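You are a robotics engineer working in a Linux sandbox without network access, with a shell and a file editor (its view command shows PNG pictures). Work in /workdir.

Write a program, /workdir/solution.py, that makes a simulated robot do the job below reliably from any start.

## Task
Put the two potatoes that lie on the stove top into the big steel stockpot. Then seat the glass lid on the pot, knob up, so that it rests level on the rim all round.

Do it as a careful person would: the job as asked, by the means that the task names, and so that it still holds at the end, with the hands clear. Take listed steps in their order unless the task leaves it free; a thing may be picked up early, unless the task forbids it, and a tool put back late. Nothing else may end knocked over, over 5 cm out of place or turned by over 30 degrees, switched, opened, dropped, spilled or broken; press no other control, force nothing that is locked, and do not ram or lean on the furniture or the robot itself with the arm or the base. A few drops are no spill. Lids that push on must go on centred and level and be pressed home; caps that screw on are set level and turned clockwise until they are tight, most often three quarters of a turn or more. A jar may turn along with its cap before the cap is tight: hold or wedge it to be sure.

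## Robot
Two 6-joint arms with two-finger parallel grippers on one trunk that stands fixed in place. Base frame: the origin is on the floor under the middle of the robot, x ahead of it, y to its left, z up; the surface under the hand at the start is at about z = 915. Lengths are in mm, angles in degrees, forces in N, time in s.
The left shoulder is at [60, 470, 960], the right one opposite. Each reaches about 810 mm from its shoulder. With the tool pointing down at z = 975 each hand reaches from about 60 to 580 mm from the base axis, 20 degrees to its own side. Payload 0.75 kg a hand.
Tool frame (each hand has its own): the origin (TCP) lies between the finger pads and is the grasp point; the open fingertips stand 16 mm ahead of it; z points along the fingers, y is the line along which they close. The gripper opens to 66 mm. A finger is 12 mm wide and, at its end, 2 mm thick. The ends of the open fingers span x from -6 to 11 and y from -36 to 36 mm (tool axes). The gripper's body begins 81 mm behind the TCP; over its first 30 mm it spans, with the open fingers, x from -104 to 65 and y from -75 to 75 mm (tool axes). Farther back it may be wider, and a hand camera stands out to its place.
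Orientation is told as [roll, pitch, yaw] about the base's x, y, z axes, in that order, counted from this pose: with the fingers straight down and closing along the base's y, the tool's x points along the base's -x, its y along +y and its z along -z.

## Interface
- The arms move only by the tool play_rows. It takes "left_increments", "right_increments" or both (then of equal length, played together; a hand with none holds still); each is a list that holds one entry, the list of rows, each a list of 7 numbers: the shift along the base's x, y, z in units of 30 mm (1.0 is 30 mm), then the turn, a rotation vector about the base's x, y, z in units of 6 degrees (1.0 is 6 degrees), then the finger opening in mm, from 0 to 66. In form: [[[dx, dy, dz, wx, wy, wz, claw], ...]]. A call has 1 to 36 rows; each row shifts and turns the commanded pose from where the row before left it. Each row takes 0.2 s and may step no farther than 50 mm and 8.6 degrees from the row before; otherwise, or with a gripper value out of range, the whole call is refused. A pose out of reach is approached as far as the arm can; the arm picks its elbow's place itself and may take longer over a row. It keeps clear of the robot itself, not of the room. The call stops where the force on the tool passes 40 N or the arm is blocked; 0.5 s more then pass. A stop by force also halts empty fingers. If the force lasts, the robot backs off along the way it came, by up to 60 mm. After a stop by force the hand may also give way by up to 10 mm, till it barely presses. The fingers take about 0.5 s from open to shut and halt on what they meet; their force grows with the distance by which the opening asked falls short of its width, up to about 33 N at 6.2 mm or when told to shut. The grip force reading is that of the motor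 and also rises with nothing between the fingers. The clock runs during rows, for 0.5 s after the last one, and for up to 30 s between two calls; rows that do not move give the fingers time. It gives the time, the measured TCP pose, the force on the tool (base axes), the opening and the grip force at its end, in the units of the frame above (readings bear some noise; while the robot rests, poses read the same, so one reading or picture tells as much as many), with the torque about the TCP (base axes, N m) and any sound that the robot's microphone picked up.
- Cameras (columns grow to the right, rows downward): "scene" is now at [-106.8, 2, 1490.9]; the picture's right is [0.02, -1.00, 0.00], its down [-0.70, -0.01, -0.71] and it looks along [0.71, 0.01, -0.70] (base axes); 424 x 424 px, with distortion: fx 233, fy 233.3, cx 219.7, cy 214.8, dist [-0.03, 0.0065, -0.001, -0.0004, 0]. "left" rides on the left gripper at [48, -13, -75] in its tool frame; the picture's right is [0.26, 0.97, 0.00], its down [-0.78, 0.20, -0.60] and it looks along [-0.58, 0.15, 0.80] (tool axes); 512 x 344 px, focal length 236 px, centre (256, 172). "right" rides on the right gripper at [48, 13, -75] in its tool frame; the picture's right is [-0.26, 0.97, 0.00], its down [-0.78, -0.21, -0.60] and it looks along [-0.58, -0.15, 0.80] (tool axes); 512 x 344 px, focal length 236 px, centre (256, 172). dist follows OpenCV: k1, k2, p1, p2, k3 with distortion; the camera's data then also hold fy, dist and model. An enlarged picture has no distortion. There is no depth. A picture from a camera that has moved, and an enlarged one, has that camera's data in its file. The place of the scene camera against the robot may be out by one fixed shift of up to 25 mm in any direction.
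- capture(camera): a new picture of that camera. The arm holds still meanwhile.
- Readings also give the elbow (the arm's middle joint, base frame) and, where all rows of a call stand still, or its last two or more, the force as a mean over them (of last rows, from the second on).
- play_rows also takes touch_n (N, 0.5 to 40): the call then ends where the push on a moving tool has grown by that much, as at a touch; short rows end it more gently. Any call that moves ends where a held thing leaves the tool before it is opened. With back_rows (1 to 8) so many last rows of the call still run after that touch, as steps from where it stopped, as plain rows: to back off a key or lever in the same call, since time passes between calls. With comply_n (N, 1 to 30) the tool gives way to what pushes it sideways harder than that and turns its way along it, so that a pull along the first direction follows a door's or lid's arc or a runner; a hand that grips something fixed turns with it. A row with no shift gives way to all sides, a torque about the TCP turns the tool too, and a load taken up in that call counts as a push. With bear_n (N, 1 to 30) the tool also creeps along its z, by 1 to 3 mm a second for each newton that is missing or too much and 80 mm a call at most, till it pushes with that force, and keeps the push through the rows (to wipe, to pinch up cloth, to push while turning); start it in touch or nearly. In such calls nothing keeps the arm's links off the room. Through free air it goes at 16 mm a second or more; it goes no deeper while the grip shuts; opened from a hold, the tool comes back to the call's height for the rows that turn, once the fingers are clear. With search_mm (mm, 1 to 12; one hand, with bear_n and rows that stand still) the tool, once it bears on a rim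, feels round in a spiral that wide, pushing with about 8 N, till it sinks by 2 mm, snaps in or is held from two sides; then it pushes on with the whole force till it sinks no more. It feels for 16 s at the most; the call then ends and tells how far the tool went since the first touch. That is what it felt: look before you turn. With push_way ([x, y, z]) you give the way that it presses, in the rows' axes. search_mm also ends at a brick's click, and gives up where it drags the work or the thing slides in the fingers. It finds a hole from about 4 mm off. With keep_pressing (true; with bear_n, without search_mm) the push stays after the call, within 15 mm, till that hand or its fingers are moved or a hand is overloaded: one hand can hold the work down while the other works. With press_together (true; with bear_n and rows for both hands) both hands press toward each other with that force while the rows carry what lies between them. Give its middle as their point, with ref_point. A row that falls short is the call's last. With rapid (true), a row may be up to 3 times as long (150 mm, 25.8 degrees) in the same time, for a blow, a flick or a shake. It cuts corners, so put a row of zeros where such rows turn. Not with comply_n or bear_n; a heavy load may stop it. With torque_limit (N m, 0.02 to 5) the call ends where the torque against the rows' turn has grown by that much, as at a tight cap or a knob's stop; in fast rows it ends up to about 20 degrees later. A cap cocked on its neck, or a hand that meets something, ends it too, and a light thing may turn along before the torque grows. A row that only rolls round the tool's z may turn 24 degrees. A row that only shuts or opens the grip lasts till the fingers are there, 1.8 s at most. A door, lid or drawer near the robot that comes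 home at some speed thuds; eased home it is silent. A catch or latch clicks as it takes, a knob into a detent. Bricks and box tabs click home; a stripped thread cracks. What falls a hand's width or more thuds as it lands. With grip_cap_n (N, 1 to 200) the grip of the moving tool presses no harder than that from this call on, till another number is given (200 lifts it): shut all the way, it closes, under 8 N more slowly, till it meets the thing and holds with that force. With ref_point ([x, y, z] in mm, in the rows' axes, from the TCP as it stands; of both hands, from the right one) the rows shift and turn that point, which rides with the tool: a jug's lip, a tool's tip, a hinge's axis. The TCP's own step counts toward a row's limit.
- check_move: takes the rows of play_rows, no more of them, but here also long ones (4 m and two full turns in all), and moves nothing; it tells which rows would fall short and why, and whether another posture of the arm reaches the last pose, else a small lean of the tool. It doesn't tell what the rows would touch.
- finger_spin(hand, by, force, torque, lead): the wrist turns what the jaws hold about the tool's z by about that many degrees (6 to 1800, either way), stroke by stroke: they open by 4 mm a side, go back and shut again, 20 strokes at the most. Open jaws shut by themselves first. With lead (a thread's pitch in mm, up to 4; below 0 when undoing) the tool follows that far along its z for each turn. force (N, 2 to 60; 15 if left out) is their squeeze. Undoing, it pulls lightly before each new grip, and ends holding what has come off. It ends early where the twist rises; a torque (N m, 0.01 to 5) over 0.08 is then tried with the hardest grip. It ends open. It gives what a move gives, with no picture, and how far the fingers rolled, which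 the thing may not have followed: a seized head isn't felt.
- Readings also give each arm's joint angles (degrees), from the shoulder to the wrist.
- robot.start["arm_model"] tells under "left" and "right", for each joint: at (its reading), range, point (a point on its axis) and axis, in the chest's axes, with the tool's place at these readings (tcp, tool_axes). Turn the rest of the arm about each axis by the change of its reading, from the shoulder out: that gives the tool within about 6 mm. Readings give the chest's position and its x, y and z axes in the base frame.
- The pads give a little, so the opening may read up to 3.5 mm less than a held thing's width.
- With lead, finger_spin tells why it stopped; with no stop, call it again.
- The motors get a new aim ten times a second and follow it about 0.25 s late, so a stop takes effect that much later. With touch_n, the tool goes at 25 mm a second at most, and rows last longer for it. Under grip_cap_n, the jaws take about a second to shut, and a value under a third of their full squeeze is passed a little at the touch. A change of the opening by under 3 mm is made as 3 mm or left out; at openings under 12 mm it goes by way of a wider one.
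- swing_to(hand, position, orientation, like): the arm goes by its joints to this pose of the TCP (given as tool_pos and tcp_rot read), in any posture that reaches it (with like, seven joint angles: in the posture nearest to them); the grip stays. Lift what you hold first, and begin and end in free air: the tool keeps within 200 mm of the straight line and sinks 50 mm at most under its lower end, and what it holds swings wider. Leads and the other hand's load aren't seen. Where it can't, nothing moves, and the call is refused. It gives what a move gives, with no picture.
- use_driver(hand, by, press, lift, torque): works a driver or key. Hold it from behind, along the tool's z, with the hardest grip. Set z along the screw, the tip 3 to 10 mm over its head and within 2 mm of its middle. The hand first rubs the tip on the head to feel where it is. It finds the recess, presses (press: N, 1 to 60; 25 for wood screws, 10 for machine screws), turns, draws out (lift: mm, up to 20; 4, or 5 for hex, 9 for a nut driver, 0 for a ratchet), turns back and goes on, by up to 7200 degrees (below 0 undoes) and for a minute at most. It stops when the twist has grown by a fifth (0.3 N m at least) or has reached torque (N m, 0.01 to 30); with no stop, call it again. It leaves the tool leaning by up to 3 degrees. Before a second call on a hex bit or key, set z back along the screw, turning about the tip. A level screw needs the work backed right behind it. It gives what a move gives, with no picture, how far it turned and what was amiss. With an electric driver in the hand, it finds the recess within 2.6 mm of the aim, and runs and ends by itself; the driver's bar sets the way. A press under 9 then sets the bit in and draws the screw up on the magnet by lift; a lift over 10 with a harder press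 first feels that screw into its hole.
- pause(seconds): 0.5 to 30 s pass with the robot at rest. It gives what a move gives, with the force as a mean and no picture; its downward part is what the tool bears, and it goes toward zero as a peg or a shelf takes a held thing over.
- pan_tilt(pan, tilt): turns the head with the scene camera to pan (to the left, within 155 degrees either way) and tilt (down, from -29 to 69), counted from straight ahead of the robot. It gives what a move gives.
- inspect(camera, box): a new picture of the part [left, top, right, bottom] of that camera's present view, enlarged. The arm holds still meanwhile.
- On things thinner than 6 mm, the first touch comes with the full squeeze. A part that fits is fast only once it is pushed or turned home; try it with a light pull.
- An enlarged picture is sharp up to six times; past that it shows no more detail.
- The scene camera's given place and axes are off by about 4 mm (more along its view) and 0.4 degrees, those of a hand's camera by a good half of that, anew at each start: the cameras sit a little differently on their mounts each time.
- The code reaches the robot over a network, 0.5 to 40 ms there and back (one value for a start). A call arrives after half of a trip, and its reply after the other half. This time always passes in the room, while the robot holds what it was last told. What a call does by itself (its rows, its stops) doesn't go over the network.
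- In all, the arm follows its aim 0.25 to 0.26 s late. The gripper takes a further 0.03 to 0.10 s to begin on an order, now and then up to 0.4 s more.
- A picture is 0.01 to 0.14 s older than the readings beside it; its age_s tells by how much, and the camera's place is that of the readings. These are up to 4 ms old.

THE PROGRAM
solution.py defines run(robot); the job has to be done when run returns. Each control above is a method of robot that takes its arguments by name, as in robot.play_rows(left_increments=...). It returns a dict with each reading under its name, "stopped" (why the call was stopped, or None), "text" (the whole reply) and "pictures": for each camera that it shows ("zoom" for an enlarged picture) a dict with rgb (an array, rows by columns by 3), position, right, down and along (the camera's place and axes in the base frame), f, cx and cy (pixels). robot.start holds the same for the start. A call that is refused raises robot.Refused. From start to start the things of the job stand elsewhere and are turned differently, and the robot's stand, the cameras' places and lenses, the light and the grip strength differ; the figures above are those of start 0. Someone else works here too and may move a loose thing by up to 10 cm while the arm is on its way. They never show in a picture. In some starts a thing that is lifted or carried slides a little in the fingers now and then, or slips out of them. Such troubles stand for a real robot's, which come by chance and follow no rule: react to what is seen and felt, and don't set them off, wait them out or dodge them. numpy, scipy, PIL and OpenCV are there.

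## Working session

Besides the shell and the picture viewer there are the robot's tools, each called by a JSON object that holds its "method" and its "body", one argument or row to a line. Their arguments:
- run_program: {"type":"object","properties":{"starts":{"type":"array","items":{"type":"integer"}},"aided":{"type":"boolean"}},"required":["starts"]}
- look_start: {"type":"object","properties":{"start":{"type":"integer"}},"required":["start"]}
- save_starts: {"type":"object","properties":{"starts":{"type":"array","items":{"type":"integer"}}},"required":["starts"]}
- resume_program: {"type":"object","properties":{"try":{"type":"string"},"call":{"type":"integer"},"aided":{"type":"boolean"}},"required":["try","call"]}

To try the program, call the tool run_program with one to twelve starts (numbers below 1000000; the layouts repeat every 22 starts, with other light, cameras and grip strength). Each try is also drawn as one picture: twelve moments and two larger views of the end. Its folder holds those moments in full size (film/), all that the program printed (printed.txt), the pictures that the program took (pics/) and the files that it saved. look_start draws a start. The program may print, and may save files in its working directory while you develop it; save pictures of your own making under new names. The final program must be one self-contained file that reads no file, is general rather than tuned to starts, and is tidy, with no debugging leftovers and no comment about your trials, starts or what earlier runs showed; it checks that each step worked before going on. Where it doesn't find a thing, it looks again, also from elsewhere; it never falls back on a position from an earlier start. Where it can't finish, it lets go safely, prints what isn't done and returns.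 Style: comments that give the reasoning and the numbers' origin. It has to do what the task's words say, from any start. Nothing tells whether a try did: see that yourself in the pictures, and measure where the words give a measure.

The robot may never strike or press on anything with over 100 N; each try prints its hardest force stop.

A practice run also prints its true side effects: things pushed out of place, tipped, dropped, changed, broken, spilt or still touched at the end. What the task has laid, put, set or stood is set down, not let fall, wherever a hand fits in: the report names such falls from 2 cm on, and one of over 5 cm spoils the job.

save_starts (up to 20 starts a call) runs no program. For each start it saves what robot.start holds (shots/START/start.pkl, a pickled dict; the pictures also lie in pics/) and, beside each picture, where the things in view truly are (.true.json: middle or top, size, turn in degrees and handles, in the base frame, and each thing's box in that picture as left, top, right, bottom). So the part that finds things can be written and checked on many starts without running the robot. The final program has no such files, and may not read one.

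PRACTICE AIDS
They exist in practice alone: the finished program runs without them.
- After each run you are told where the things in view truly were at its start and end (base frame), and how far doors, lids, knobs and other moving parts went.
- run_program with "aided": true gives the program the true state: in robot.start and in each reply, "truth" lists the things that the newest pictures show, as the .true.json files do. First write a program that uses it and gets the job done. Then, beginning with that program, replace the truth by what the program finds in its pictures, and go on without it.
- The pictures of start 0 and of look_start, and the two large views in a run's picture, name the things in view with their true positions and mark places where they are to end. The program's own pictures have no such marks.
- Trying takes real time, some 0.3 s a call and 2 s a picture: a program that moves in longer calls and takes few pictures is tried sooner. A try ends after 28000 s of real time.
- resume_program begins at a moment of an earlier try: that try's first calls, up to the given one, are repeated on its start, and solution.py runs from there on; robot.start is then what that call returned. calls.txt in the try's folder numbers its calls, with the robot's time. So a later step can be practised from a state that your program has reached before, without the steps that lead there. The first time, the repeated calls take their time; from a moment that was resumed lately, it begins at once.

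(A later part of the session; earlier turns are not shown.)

View /workdir/dev/m0.png

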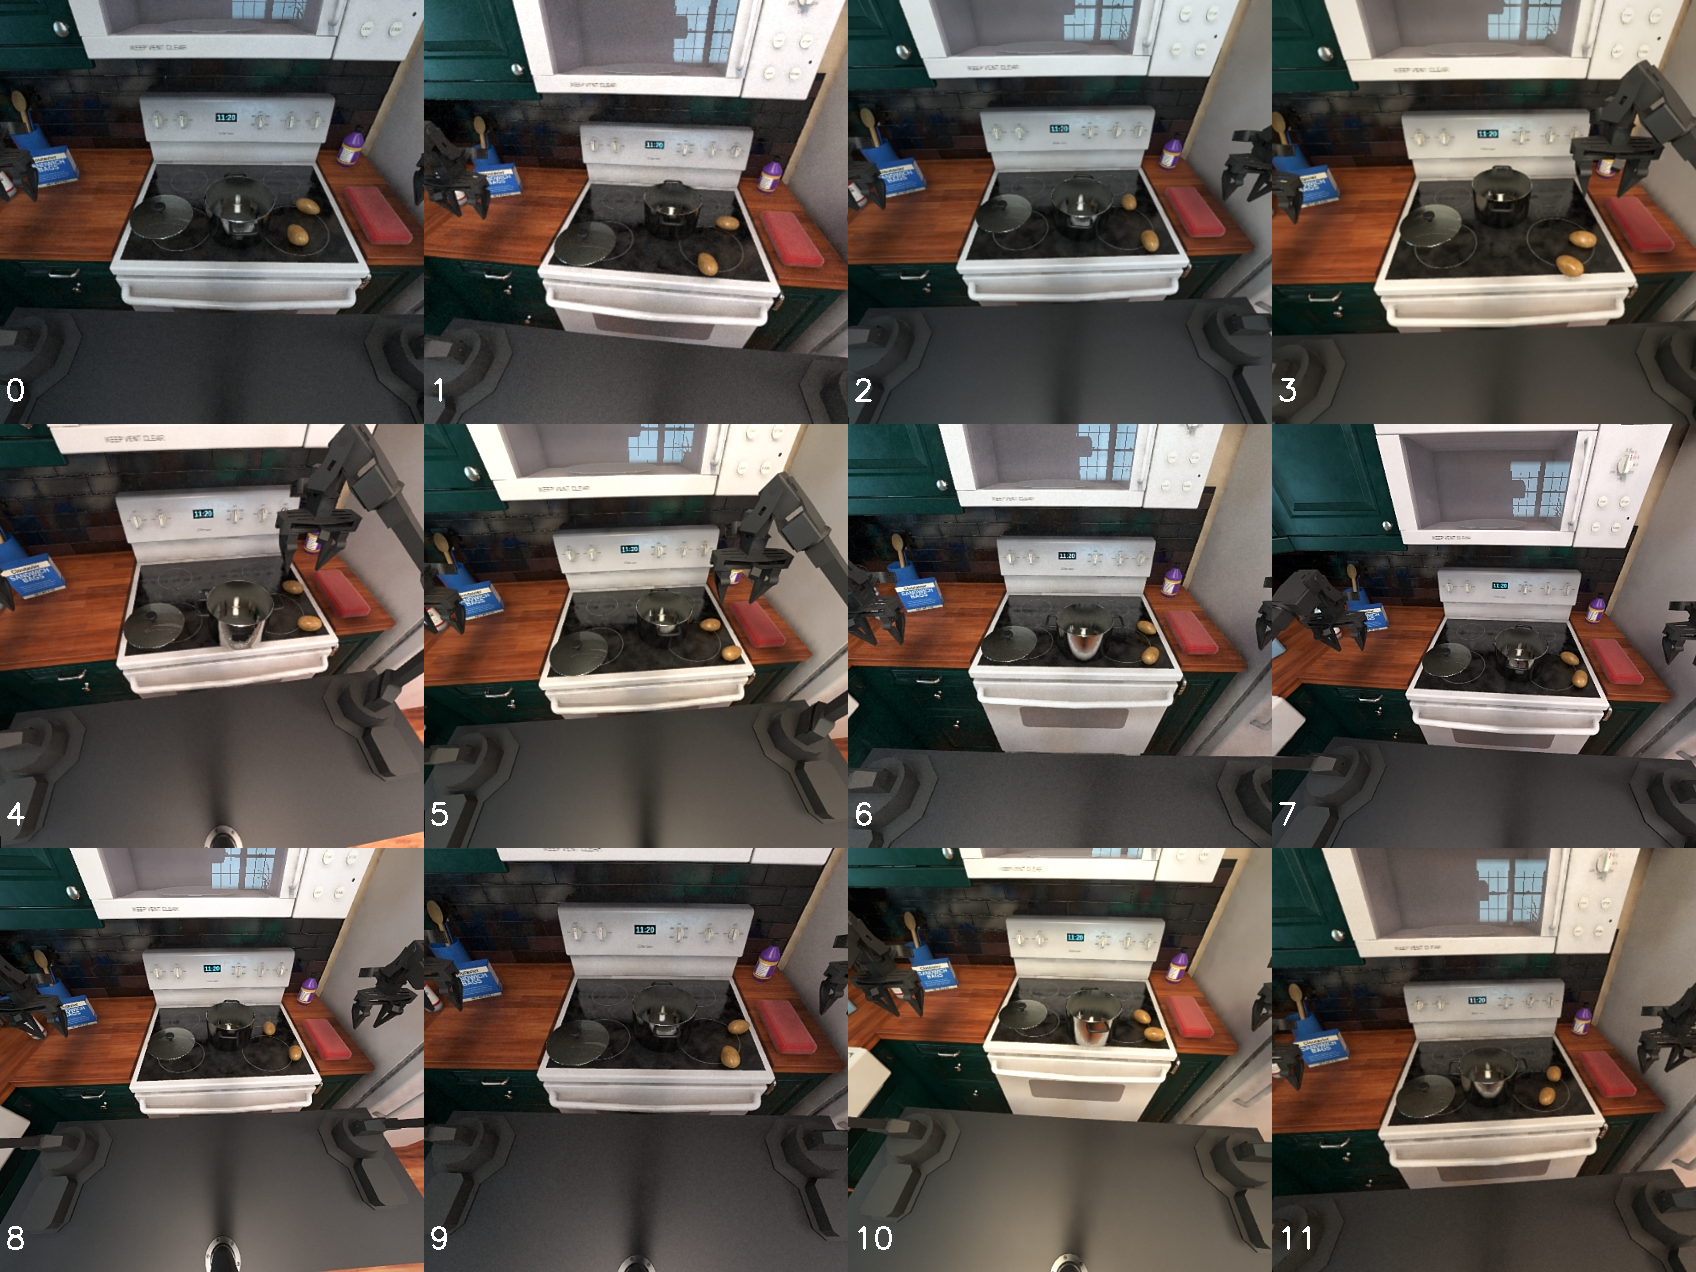

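View /workdir/dev/m12.png

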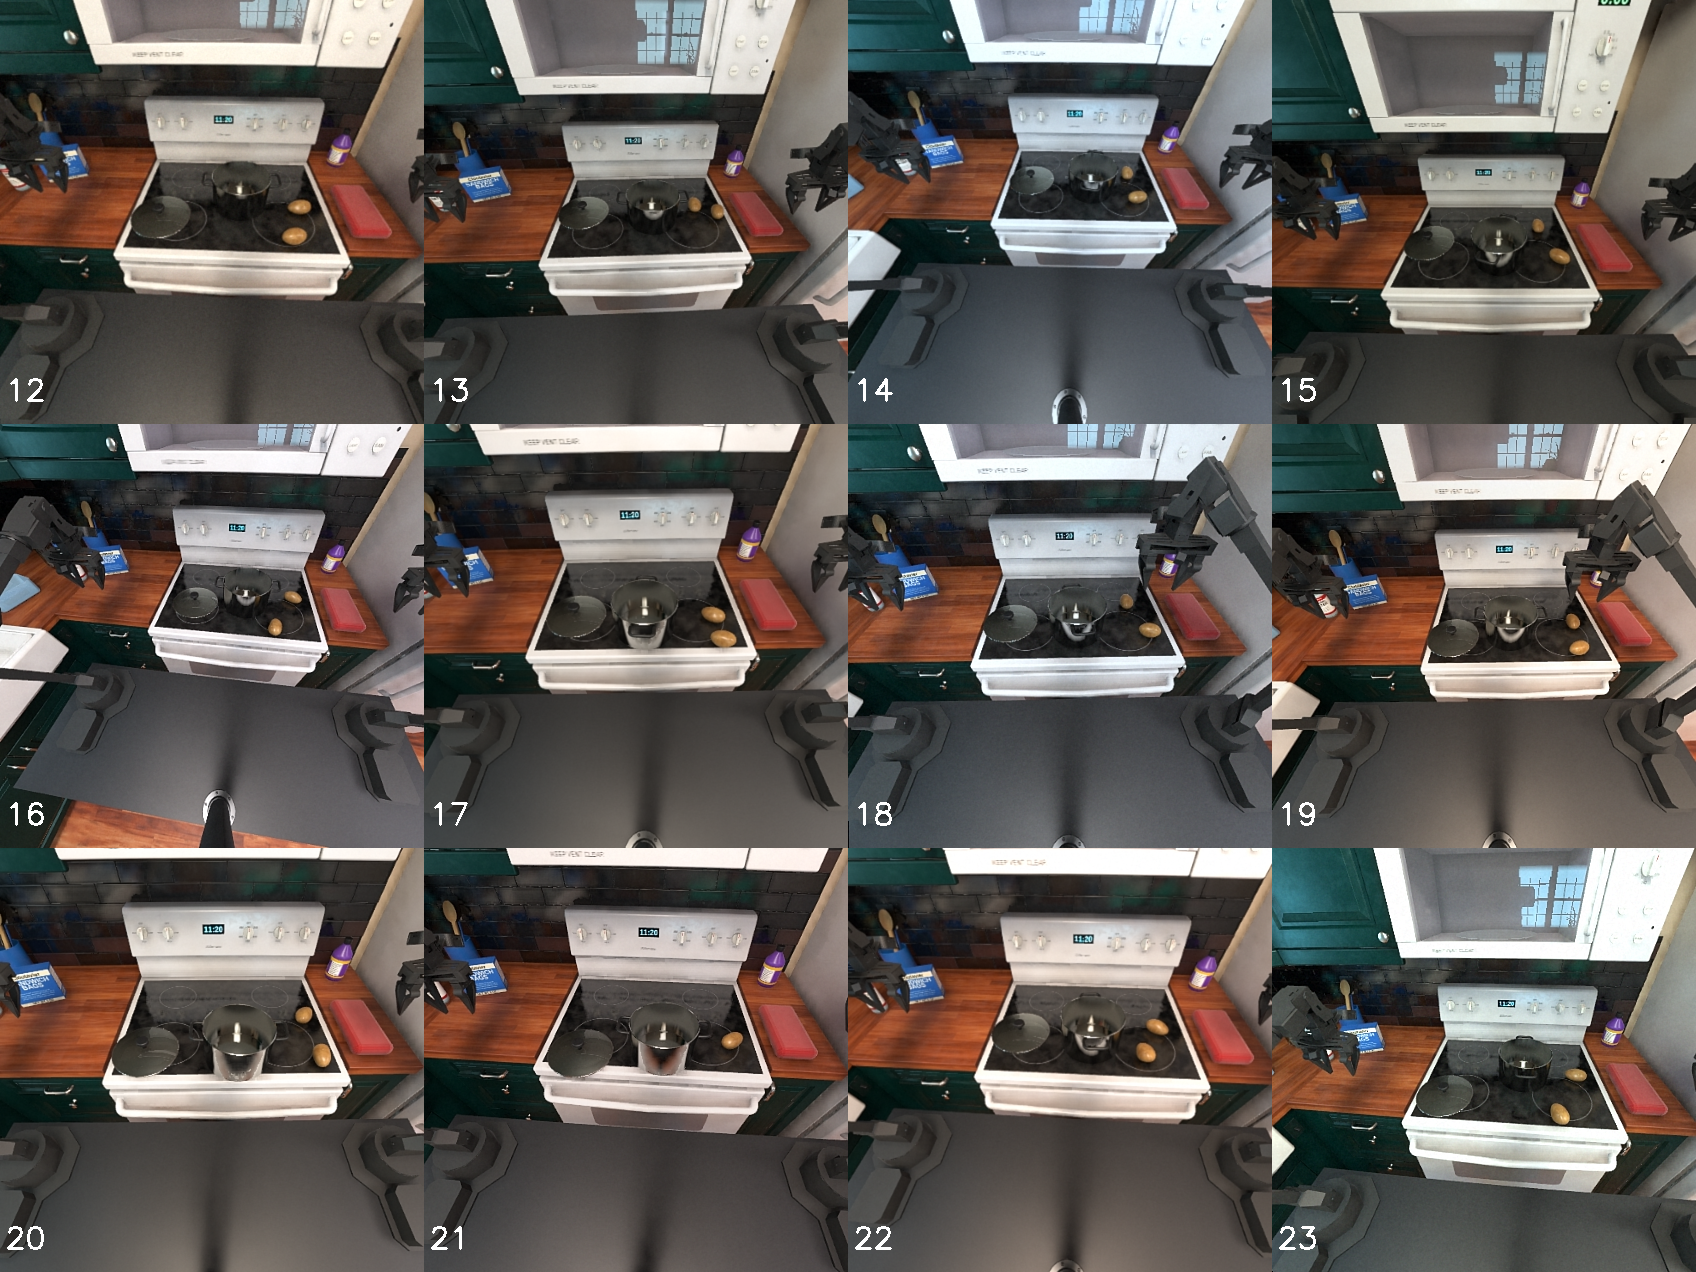

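```bash
cd /workdir; cat > solution.py <<'E'
import numpy as np, pickle, os
from scipy.spatial.transform import Rotation as Rot
R0=np.diag([-1.,1,-1])
def rot_of(rpy): return Rot.from_euler('xyz',rpy,degrees=True).as_matrix()@R0
def rpy_of(R): return Rot.from_matrix(R@R0.T).as_euler('xyz',degrees=True)
def tool(az,tilt,roll=0):
    return Rot.from_euler('z',az,degrees=True).as_matrix()@Rot.from_euler('y',-tilt,degrees=True).as_matrix()@R0@Rot.from_euler('z',roll,degrees=True).as_matrix()
def proj(c,P):
    d=np.array(P)-c['position']; z=d@c['along']
    return np.array([c['cx']+c['f']*(d@c['right'])/z,c['cy']+c['f']*(d@c['down'])/z])
def run(robot):
    print(os.getcwd(),os.listdir('.'))
    s=robot.start; T={t['name']:t for t in s['truth']} if isinstance(s['truth'],list) else None
    print(s['truth'])
    c=s['pictures']['scene']; log=[]
    def keep(r,tag):
        log.append((tag,r)); print(tag,{k:v for k,v in r.items() if k not in('text','pictures','truth')},list(r.get('pictures',{}))); return r
    for n in('stockpot','stockpot lid'):
        u=proj(c,T[n]['centre']); w=45
        r=keep(robot.inspect(camera='scene',box=[int(u[0]-w),int(u[1]-w),int(u[0]+w),int(u[1]+w)]),n)
        print(r['text'],{k:(v if k!='rgb' else v.shape) for k,v in r['pictures']['zoom'].items()})
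    cmd={h:[np.array(s[h+'_tool_pos']),rot_of(s[h+'_tcp_rot'])] for h in('left','right')}
    def move(h,p,R,claw=66):
        p0,Ra=cmd[h]; d=np.array(p)-p0; w=Rot.from_matrix(R@Ra.T).as_rotvec(degrees=True)
        n=int(max(1,np.ceil(np.linalg.norm(d)/25),np.ceil(np.linalg.norm(w)/5)))
        rows=[[*(d/n/30),*(w/n/6),claw]]*n
        r=robot.play_rows(**{h+'_increments':[[list(map(float,x)) for x in rows]]})
        cmd[h]=[np.array(p,float),R]
        print('cmd',np.round(p,1),np.round(rpy_of(R),1)); print(r['text']); log.append(('move',r)); return r
    L=np.array(T['stockpot lid']['centre']); az=np.degrees(np.arctan2(L[1]-470,L[0]-60))
    u=np.array([np.cos(np.radians(az)),np.sin(np.radians(az)),0])
    move('left',L-u*60+[0,0,140],tool(az,0))
    move('left',L-u*60+[0,0,140],tool(az,0))
    robot.capture(camera='left')
    move('left',L-u*80+[0,0,100],tool(az,45))
    robot.capture(camera='left')
    move('left',L-u*130+[0,0,40],tool(az,45))
    r=robot.capture(camera='left')
    robot.inspect(camera='left',box=[128,0,384,172])
    robot.inspect(camera='scene',box=[20,110,200,290])
    print(robot.check_move(left_increments=[[[10,-10,3,0,0,0,66]]])['text'])
    pickle.dump(log,open('log.pkl','wb'))
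E
```

```text
(no output)
```

{"method": "run_program", "body": {
  "starts": [0],
  "aided": true
}}

```text
start 0: the program ran to its end; ended at 8 s after 12 calls; force stops 0; side effects: none; picture: runs/004_start0/film.png
truly, at the start (base frame, mm): potato middle [519.0, -300.0, 936.0], turned 57.0 degrees; stockpot middle [441.0, -47.0, 978.0], turned 4.0 degrees; potato middle [379.0, -229.0, 939.0], turned -151.0 degrees; stockpot lid middle [482.0, 217.0, 940.0], turned 108.0 degrees; oven mitt middle [480.0, -515.0, 943.0]; vent fan button middle [537.0, -365.0, 1432.0], slid to -0.0 (shut 0.0, open 3.0); cooktop light button middle [537.0, -303.0, 1432.0], slid to -0.0 (shut 0.0, open 3.0); utensil unit top drawer middle [500.0, 529.0, 805.0], slid to 0.0 (shut 0.0, open 400.0); microwave start button middle [537.0, -303.0, 1497.0], slid to -0.0 (shut 0.0, open 3.0)
truly, at the end (base frame, mm): potato middle [519.0, -300.0, 936.0], turned 57.0 degrees; stockpot middle [441.0, -47.0, 978.0], turned 4.0 degrees; potato middle [379.0, -229.0, 939.0], turned -151.0 degrees; stockpot lid middle [482.0, 217.0, 940.0], turned 108.0 degrees; oven mitt middle [480.0, -515.0, 943.0]; utensil unit top drawer middle [500.0, 529.0, 805.0], slid to 0.0 (shut 0.0, open 400.0); vent fan button middle [537.0, -365.0, 1432.0], slid to -0.0 (shut 0.0, open 3.0); cooktop light button middle [537.0, -303.0, 1432.0], slid to -0.0 (shut 0.0, open 3.0); microwave start button middle [537.0, -303.0, 1497.0], slid to -0.0 (shut 0.0, open 3.0)
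truly, parts that move: vent fan button slides from 0 (shut) to 3 (open) mm: -0 at the start, -0 to -0 on the way, -0 at the end; cooktop light button slides from 0 (shut) to 3 (open) mm: -0 at the start, -0 to -0 on the way, -0 at the end; utensil unit top drawer slides from 0 (shut) to 400 (open) mm: 0 at the start, 0 to 0 on the way, 0 at the end; microwave start button slides from 0 (shut) to 3 (open) mm: -0 at the start, -0 to -0 on the way, -0 at the end; front left burner knob turns from 0 (shut) to 270 (open) degrees: 0 at the start, 0 to 0 on the way, 0 at the end; back left burner knob turns from 0 (shut) to 270 (open) degrees: 0 at the start, 0 to 0 on the way, 0 at the end
 [-13.1, 8.7, -6.8]
left_mean force: [-13.3, 8.61, -6.77]
left_ft_torque: [0.02, 0.19, 0.04]
left_opening: 66.0
left_grip_force: 0.1
left_joint angles: [30.8, 14.4, 0.0, 67.7, 0.1, 98.1, 0.1]
left_elbow: [174.0, 402.0, 1236.0]
right_tool_pos: [300.1, -470.1, 1158.5]
right_tcp_rot: [-0.1, 0.3, 0.2]
right_ft_force: [-0.1, 0.2, -0.4]
right_mean force: [-0.56, 0.22, -1.23]
right_ft_torque: [0.02, -0.24, 0.0]
right_opening: 66.0
right_grip_force: 0.1
right_joint angles: [0.0, -19.3, 0.0, 90.7, -0.1, 109.0, -0.2]
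right_elbow: [16.9, -469.8, 1262.9]
left joints allow a turn about the tool's z of: [170.0, -170.0]
chest position: [-0.1, 0.1, 960.0]
chest axes: [[1.0, 0.0, 0.0], [0.0, 1.0, 0.0], [0.0, 0.0, 1.0]]
head pan, tilt: [1.2, 44.8]
cmd [ 413.4  258.1 1040. ] [  0.  -45.  -30.9]
time: 6.2
left_tool_pos: [413.3, 257.9, 1030.9]
left_tcp_rot: [0.5, -43.6, -31.0]
left_ft_force: [11.5, -5.8, 0.7]
left_ft_torque: [0.09, 0.26, 0.0]
left_opening: 66.0
left_grip_force: 0.1
left_joint angles: [31.3, -13.4, 0.0, 120.9, -1.5, 29.0, 1.5]
left_elbow: [50.0, 476.0, 1266.0]
right_tool_pos: [300.1, -470.1, 1158.5]
right_tcp_rot: [-0.1, 0.4, 0.2]
right_ft_force: [-0.8, -0.5, -1.5]
right_ft_torque: [0.02, -0.18, -0.02]
right_opening: 66.0
right_grip_force: 0.0
right_joint angles: [0.0, -19.3, 0.0, 90.7, -0.1, 109.0, -0.2]
right_elbow: [16.9, -469.8, 1262.9]
left joints allow a turn about the tool's z of: [170.0, -170.0]
chest position: [-0.1, 0.1, 960.0]
chest axes: [[1.0, 0.0, 0.0], [0.0, 1.0, 0.0], [0.0, 0.0, 1.0]]
head pan, tilt: [1.2, 44.8]
cmd [370.5 283.8 980. ] [  0.  -45.  -30.9]
time: 7.5
left_tool_pos: [369.6, 284.7, 973.3]
left_tcp_rot: [0.5, -44.0, -31.0]
left_ft_force: [11.0, -4.2, -0.2]
left_ft_torque: [0.13, 0.29, 0.07]
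left_opening: 66.0
left_grip_force: 0.1
left_joint angles: [31.4, -18.7, 0.0, 137.9, -2.7, 16.9, 2.8]
left_elbow: [26.0, 490.8, 1263.1]
right_tool_pos: [300.0, -470.1, 1158.5]
right_tcp_rot: [-0.1, 0.4, 0.2]
right_ft_force: [0.2, 0.6, -1.0]
right_ft_torque: [0.01, -0.15, 0.0]
right_opening: 66.0
right_grip_force: 0.1
right_joint angles: [0.0, -19.3, 0.0, 90.7, -0.1, 109.0, -0.2]
right_elbow: [16.9, -469.8, 1262.9]
left joints allow a turn about the tool's z of: [170.0, -170.0]
chest position: [-0.1, 0.1, 960.0]
chest axes: [[1.0, 0.0, 0.0], [0.0, 1.0, 0.0], [0.0, 0.0, 1.0]]
head pan, tilt: [1.2, 44.8]
left hand would fall short: row 1 (row 1: the arm is stretched; short by 83.0 mm and 0.0 degrees; no clear posture reaches the last pose from here)
```

```bash
cd /workdir; ls runs/004_start0 runs/004_start0/*/; cat runs/004_start0/calls.txt | cut -c1-200; grep -v "^right_\|chest\|^head" runs/004_start0/printed.txt | cut -c1-420 | head -50
```

```text
runs/004_start0:
calls.txt
film
film.png
log.pkl
pics
printed.txt
solution.py

runs/004_start0/film/:
00_0s.png
01_0s.png
02_0s.png
03_6s.png
04_6s.png
05_6s.png
06_6s.png
07_6s.png
08_6s.png
09_8s.png
10_8s.png
11_8s.png

runs/004_start0/pics/:
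000_left.json
000_left.png
000_right.json
000_right.png
000_scene.json
000_scene.png
001_zoom.json
001_zoom.png
002_zoom.json
002_zoom.png
005_left.json
005_left.png
008_left.json
008_left.png
010_left.json
010_left.png
011_zoom.json
011_zoom.png
012_zoom.json
012_zoom.png
1 0.0 s inspect
2 0.1 s inspect
3 2.8 s play_rows
4 3.6 s play_rows
5 3.6 s capture
6 6.2 s play_rows
7 6.2 s capture
8 7.5 s play_rows
9 7.6 s capture
10 7.6 s inspect
11 7.7 s inspect
12 7.7 s check_move
/workdir/runs/004_start0 ['.link', 'solution.py', 'printed.txt', 'pics']
[{'name': 'potato', 'centre': [519.0, -300.0, 936.0], 'size': [87.0, 56.0, 49.0], 'yaw': 57.0, 'tilt': 17, 'foot_top_z': [900.0, 971.0]}, {'name': 'stockpot', 'centre': [441.0, -47.0, 978.0], 'size': [290.0, 210.0, 125.0], 'yaw': 4.0, 'tilt': 0, 'foot_top_z': [915.0, 1040.0], 'handles': [[578.0, -38.0, 1028.0], [304.0, -56.0, 1028.0]]}, {'name': 'potato', 'centre': [379.0, -229.0, 939.0], 'size': [81.0, 57.0, 53.0], 
stockpot {'stopped': None, '4.70 times; it has an f, cx and cy of its own': ''} ['zoom']
4.70 times; it has an f, cx and cy of its own {'position': array([-106.8,    2. , 1490.9]), 'right': array([ 0.0203, -0.9998,  0.    ]), 'down': array([-0.704 , -0.0143, -0.7101]), 'along': array([ 0.7099,  0.0144, -0.7041]), 'f': 1094.0, 'cx': 125.4, 'cy': 243.9, 'age_s': 0.084, 'rgb': (424, 424, 3)}
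stockpot lid {'stopped': None, '4.68 times; it has an f, cx and cy of its own': ''} ['zoom']
4.68 times; it has an f, cx and cy of its own {'position': array([-106.8,    2. , 1490.9]), 'right': array([ 0.0203, -0.9998,  0.    ]), 'down': array([-0.704 , -0.0143, -0.7101]), 'along': array([ 0.7099,  0.0144, -0.7041]), 'f': 1089.9, 'cx': 488.1, 'cy': 248.4, 'age_s': 0.091, 'rgb': (424, 424, 3)}
cmd [ 430.5  247.9 1080. ] [  0.    0.  -30.9]
time: 2.8
left_tool_pos: [427.1, 250.9, 1077.1]
left_tcp_rot: [-0.1, 0.3, -30.5]
left_ft_force: [-14.1, 8.5, -7.9]
left_ft_torque: [0.09, 0.23, 0.03]
left_opening: 66.0
left_grip_force: 0.0
left_joint angles: [30.8, 14.3, 0.0, 67.9, 0.1, 98.1, 0.3]
left_elbow: [173.1, 403.0, 1236.0]
left joints allow a turn about the tool's z of: [170.0, -170.0]
cmd [ 430.5  247.9 1080. ] [  0.    0.  -30.9]
time: 3.6
left_tool_pos: [428.0, 250.2, 1077.4]
left_tcp_rot: [-0.1, 0.2, -30.6]
left_ft_force: [-13.1, 8.7, -6.8]
left_mean force: [-13.3, 8.61, -6.77]
left_ft_torque: [0.02, 0.19, 0.04]
left_opening: 66.0
left_grip_force: 0.1
left_joint angles: [30.8, 14.4, 0.0, 67.7, 0.1, 98.1, 0.1]
left_elbow: [174.0, 402.0, 1236.0]
left joints allow a turn about the tool's z of: [170.0, -170.0]
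cmd [ 413.4  258.1 1040. ] [  0.  -45.  -30.9]
time: 6.2
left_tool_pos: [413.3, 257.9, 1030.9]
left_tcp_rot: [0.5, -43.6, -31.0]
left_ft_force: [11.5, -5.8, 0.7]
left_ft_torque: [0.09, 0.26, 0.0]
left_opening: 66.0
left_grip_force: 0.1
left_joint angles: [31.3, -13.4, 0.0, 120.9, -1.5, 29.0, 1.5]
left_elbow: [50.0, 476.0, 1266.0]
left joints allow a turn about the tool's z of: [170.0, -170.0]
cmd [370.5 283.8 980. ] [  0.  -45.  -30.9]
time: 7.5
left_tool_pos: [369.6, 284.7, 973.3]
left_tcp_rot: [0.5, -44.0, -31.0]
left_ft_force: [11.0, -4.2, -0.2]
left_ft_torque: [0.13, 0.29, 0.07]
left_opening: 66.0
left_grip_force: 0.1
left_joint angles: [31.4, -18.7, 0.0, 137.9, -2.7, 16.9, 2.8]
left_elbow: [26.0, 490.8, 1263.1]
```

```bash
cd /workdir; cat > dev/mont.py <<'E'
import sys,cv2,numpy as np
def mont(files,out,cols=3,scale=1.0,gamma=1.0,label=True):
    ims=[cv2.imread(f) if isinstance(f,str) else f for f in files]
    ims=[cv2.resize(i,None,fx=scale,fy=scale,interpolation=cv2.INTER_AREA if scale<1 else cv2.INTER_CUBIC) for i in ims]
    H=max(i.shape[0] for i in ims);W=max(i.shape[1] for i in ims)
    rows=(len(ims)+cols-1)//cols
    M=np.zeros((rows*H,cols*W,3),np.uint8)
    for k,i in enumerate(ims):
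        if gamma!=1: i=(255*(i/255.)**gamma).astype(np.uint8)
        i=np.ascontiguousarray(i)
        if label and isinstance(files[k],str): cv2.putText(i,files[k].split('/')[-1][:-4],(4,14),0,.45,(0,255,255),1)
        M[k//cols*H:k//cols*H+i.shape[0],k%cols*W:k%cols*W+i.shape[1]]=i
    cv2.imwrite(out,M)
if __name__=='__main__':
    mont(sys.argv[4:],'/workdir/dev/v.png',int(sys.argv[1]),float(sys.argv[2]),float(sys.argv[3]))
E
P=runs/004_start0/pics; python3 dev/mont.py 3 1 0.75 $P/001_zoom.png $P/002_zoom.png $P/012_zoom.png $P/005_left.png $P/008_left.png $P/010_left.png $P/011_zoom.png
```

```text
(no output)
```

View /workdir/dev/v.png

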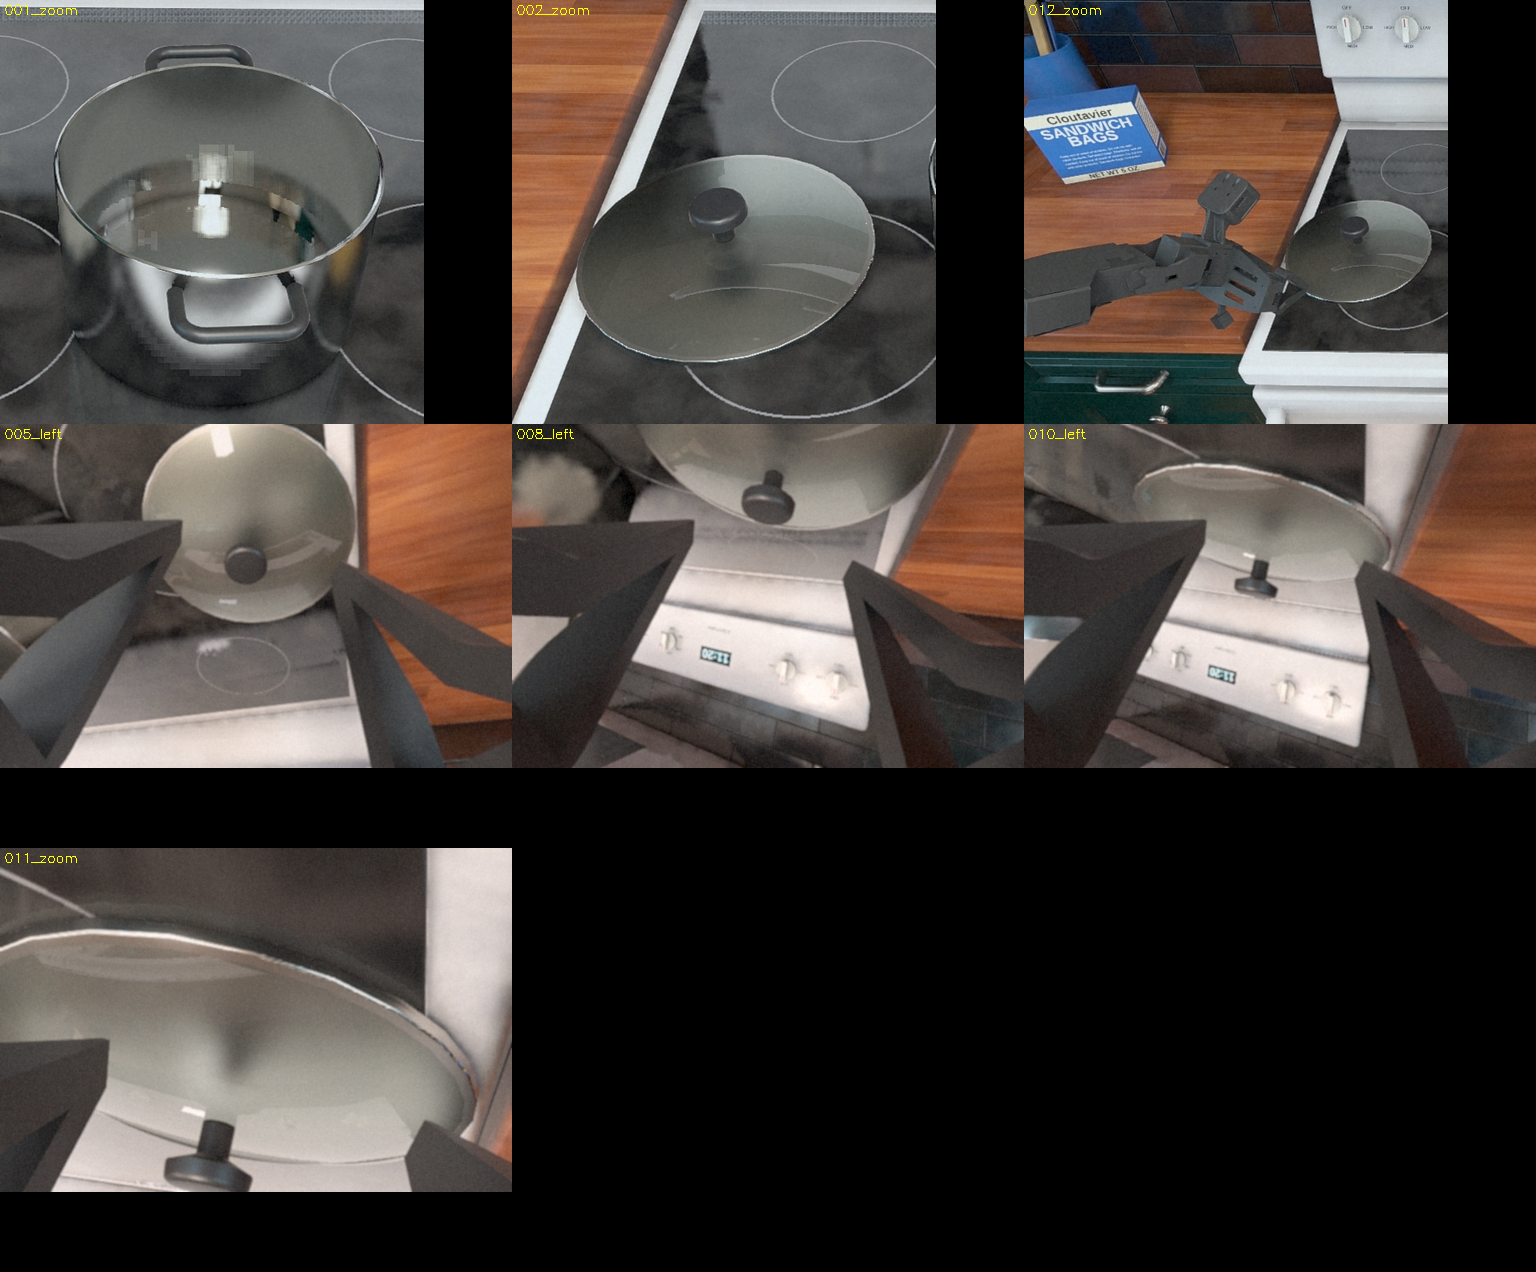

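View /workdir/runs/004_start0/film.png

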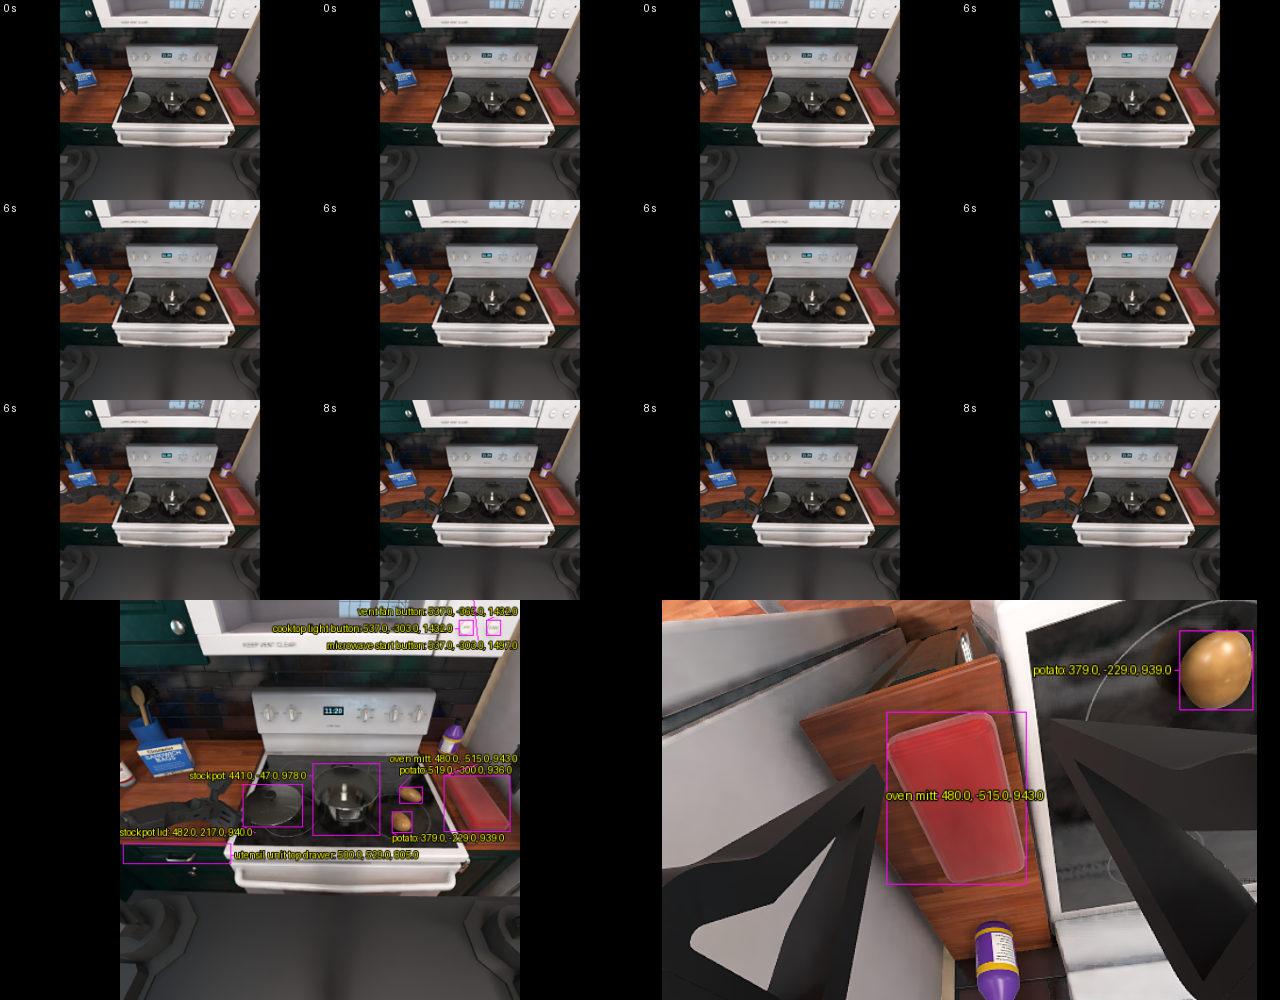

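```bash
cd /workdir; cat > dev/ov.py <<'E'
import json,cv2,numpy as np
def load(p):
    c=json.load(open(p+'.json')); c={k:(np.array(v) if isinstance(v,list) else v) for k,v in c.items()}
    c['rgb']=cv2.imread(p+'.png')[:,:,::-1].copy(); return c
def proj(c,P):
    d=np.atleast_2d(P)-c['position']; z=d@c['along']; x=d@c['right']/z; y=d@c['down']/z
    if 'dist' in c:
        k1,k2,p1,p2,k3=c['dist']; r2=x*x+y*y; g=1+k1*r2+k2*r2**2+k3*r2**3
        x,y=x*g+2*p1*x*y+p2*(r2+2*x*x),y*g+p1*(r2+2*y*y)+2*p2*x*y
    return np.stack([c['cx']+c['f']*x,c['cy']+c.get('fy',c['f'])*y],1)
def circ(C,r,n=90):
    a=np.linspace(0,2*np.pi,n,endpoint=False); return np.array(C)+np.stack([r*np.cos(a),r*np.sin(a),0*a],1)
def draw(im,c,P,col=(0,0,255),s=1):
    for u in proj(c,P):
        if np.all(np.abs(u)<3000): cv2.circle(im,tuple(np.round((u+0.0)*s).astype(int)),0,col,-1)
E
cat > dev/t.py <<'E'
import sys; sys.path.insert(0,'dev')
from ov import *; from mont import mont
out=[]
for n in['001_zoom','002_zoom','005_left','008_left','010_left','011_zoom']:
    c=load('runs/004_start0/pics/'+n); im=c['rgb'][:,:,::-1].copy()
    draw(im,c,circ([482,217,917],109,300)); draw(im,c,circ([482,217,965],20)); draw(im,c,circ([441,-47,1040],105,300))
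    out.append(im)
mont(out,'dev/v.png',3,1,.8)
E
python3 dev/t.py
```

```text
(no output)
```

View /workdir/dev/v.png

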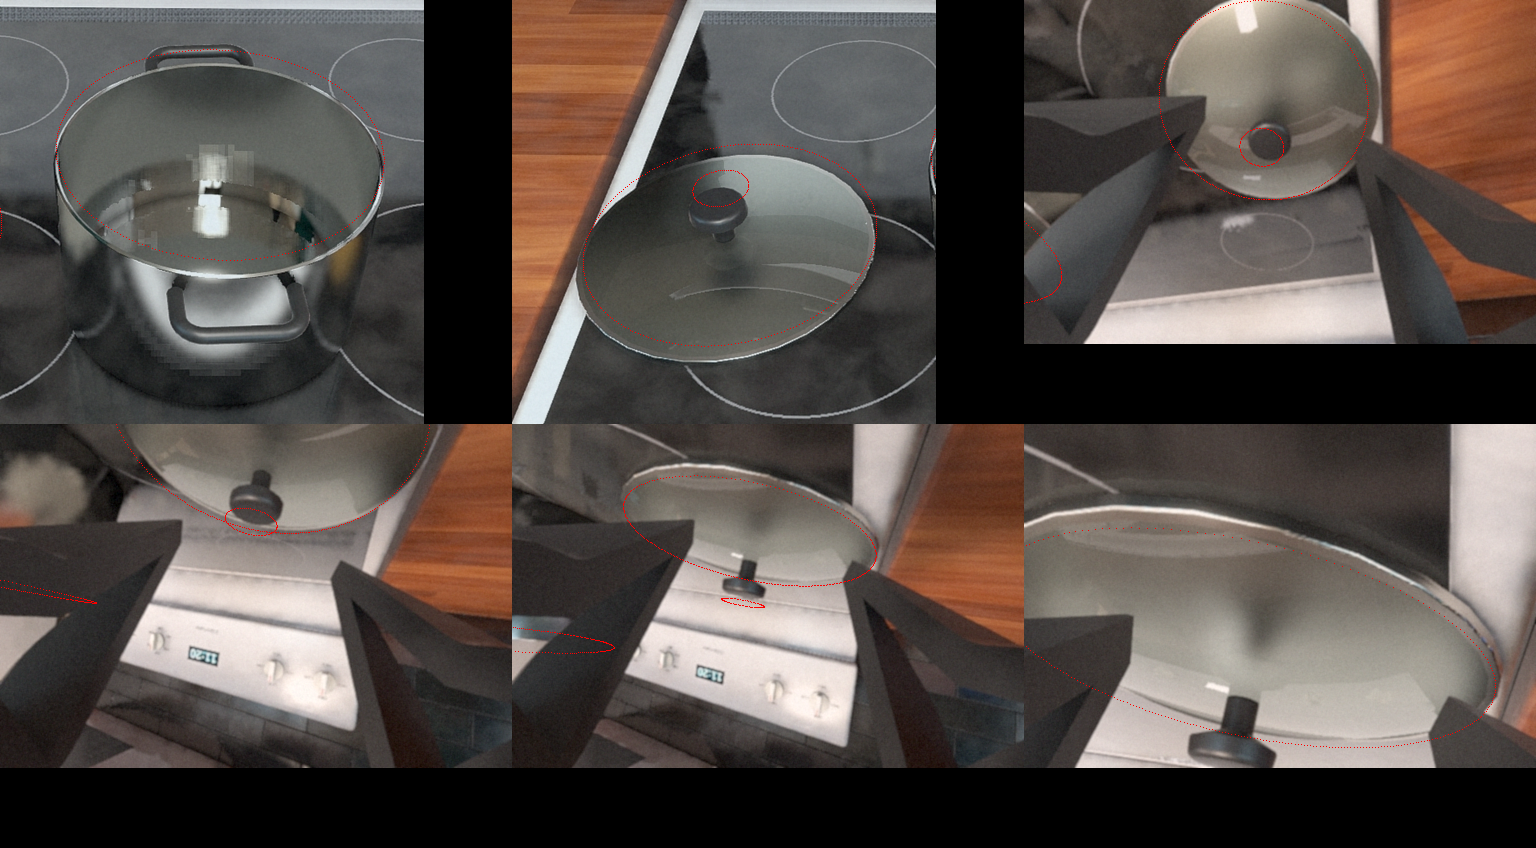

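```bash
cd /workdir; cat > dev/lib0.py <<'E'
import numpy as np, pickle, os
from scipy.spatial.transform import Rotation as Rot
R0=np.diag([-1.,1,-1])
SH={'left':np.array([60,470,960.]),'right':np.array([60,-470,960.])}
def rot_of(rpy): return Rot.from_euler('xyz',rpy,degrees=True).as_matrix()@R0
def rpy_of(R): return Rot.from_matrix(R@R0.T).as_euler('xyz',degrees=True)
def tool(az,tilt,roll=0):
    return Rot.from_euler('z',az,degrees=True).as_matrix()@Rot.from_euler('y',-tilt,degrees=True).as_matrix()@R0@Rot.from_euler('z',roll,degrees=True).as_matrix()
def azim(h,p): return np.degrees(np.arctan2(p[1]-SH[h][1],p[0]-SH[h][0]))
def proj(c,P):
    d=np.array(P)-c['position']; z=d@c['along']
    return np.array([c['cx']+c['f']*(d@c['right'])/z,c['cy']+c['f']*(d@c['down'])/z])
def unit(az): return np.array([np.cos(np.radians(az)),np.sin(np.radians(az)),0])
class B:
    def __init__(s,robot):
        s.r=robot; s.last=robot.start; s.claw={h:(66 if s.last[h+'_opening']>60 else 0) for h in SH}; s.log=[]; s.scene=robot.start['pictures'].get('scene')
    def pose(s,h): return np.array(s.last[h+'_tool_pos']),rot_of(s.last[h+'_tcp_rot'])
    def truth(s,name):
        r=s.r.capture(camera='scene'); s.scene=r['pictures']['scene']
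        return [t for t in r['truth'] if t['name']==name]
    def rows(s,h,rows,**kw):
        for i in range(0,len(rows),36):
            r=s.r.play_rows(**{h+'_increments':[[list(map(float,x)) for x in rows[i:i+36]]]},**kw); s.last=r
            if r['stopped']: print('STOP',r['stopped']); break
        print(h,'t',r['time'],r[h+'_tool_pos'],r[h+'_tcp_rot'],'F',r[h+'_ft_force'],'op',r[h+'_opening'],r[h+'_grip_force'],'q',r[h+'_joint angles'],r.get('sound',''))
        return r
    def move(s,h,p,R=None,step=20,turn=4,**kw):
        p0,Ra=s.pose(h); R=Ra if R is None else R
        d=np.array(p)-p0; w=Rot.from_matrix(R@Ra.T).as_rotvec(degrees=True)
        n=int(max(1,np.ceil(np.linalg.norm(d)/step),np.ceil(np.linalg.norm(w)/turn)))
        return s.rows(h,[[*(d/n/30),*(w/n/6),s.claw[h]]]*n,**kw)
    def polar(s,h,p,tilt,step=15):
        p0,Ra=s.pose(h); t0=np.degrees(np.arccos(-Ra[2,2])); p=np.array(p,float)
        n=int(max(1,np.ceil(np.linalg.norm(p-p0)/step),np.ceil(abs(tilt-t0)/4)))
        rows=[]; pa=p0
        for k in range(1,n+1):
            q=p0+(p-p0)*k/n; R=tool(azim(h,q),t0+(tilt-t0)*k/n)
            rows.append([*((q-pa)/30),*(Rot.from_matrix(R@Ra.T).as_rotvec(degrees=True)/6),s.claw[h]]); pa,Ra=q,R
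        return s.rows(h,rows)
    def settle(s,h,p,R,tol=1.2,n=5):
        for i in range(n):
            if np.linalg.norm(s.pose(h)[0]-p)<tol: break
            s.move(h,p,R)
    def grip(s,h,c,n=1,**kw):
        s.claw[h]=c; return s.rows(h,[[0]*6+[c]]*n,**kw)
    def zoom(s,P,w=45):
        u=proj(s.scene,P); return s.r.inspect(camera='scene',box=[int(u[0]-w),int(u[1]-w),int(u[0]+w),int(u[1]+w)])
E
cat dev/lib0.py > solution.py; cat >> solution.py <<'E'
def run(robot):
    b=B(robot); h='left'
    L=np.array(b.truth('stockpot lid')[0]['centre']); P=np.array(b.truth('stockpot')[0]['centre'])
    K=np.array([L[0],L[1],957.]); az=azim(h,K); t=58; R=tool(az,t); z=R[:,2]
    b.polar(h,K-z*60+[0,0,40],t); b.settle(h,K-z*60+[0,0,40],R); robot.capture(camera=h)
    b.move(h,K-z*40,R); b.settle(h,K-z*40,R); robot.capture(camera=h)
    b.move(h,K-z*4,R,step=10); b.settle(h,K-z*4,R); robot.capture(camera=h); b.zoom(K,40)
    b.grip(h,0,2); robot.capture(camera=h); print(b.truth('stockpot lid'))
    b.polar(h,K+[0,0,200],t); print(b.truth('stockpot lid')); robot.capture(camera=h)
    b.polar(h,[400,120,1200],t); print(b.truth('stockpot lid')); robot.capture(camera=h); b.zoom([400,120,1180],60)
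    g='right'
    b.polar(g,[330,-230,1120],70); robot.capture(camera=g)
    b.move(g,[330,-180,1120],tool(65,70)); robot.capture(camera=g); robot.inspect(camera=g,box=[128,40,384,212])
    b.polar(h,[400,120,1150],t); robot.capture(camera=g); robot.inspect(camera=g,box=[128,40,384,212])
E
```

```text
(no output)
```

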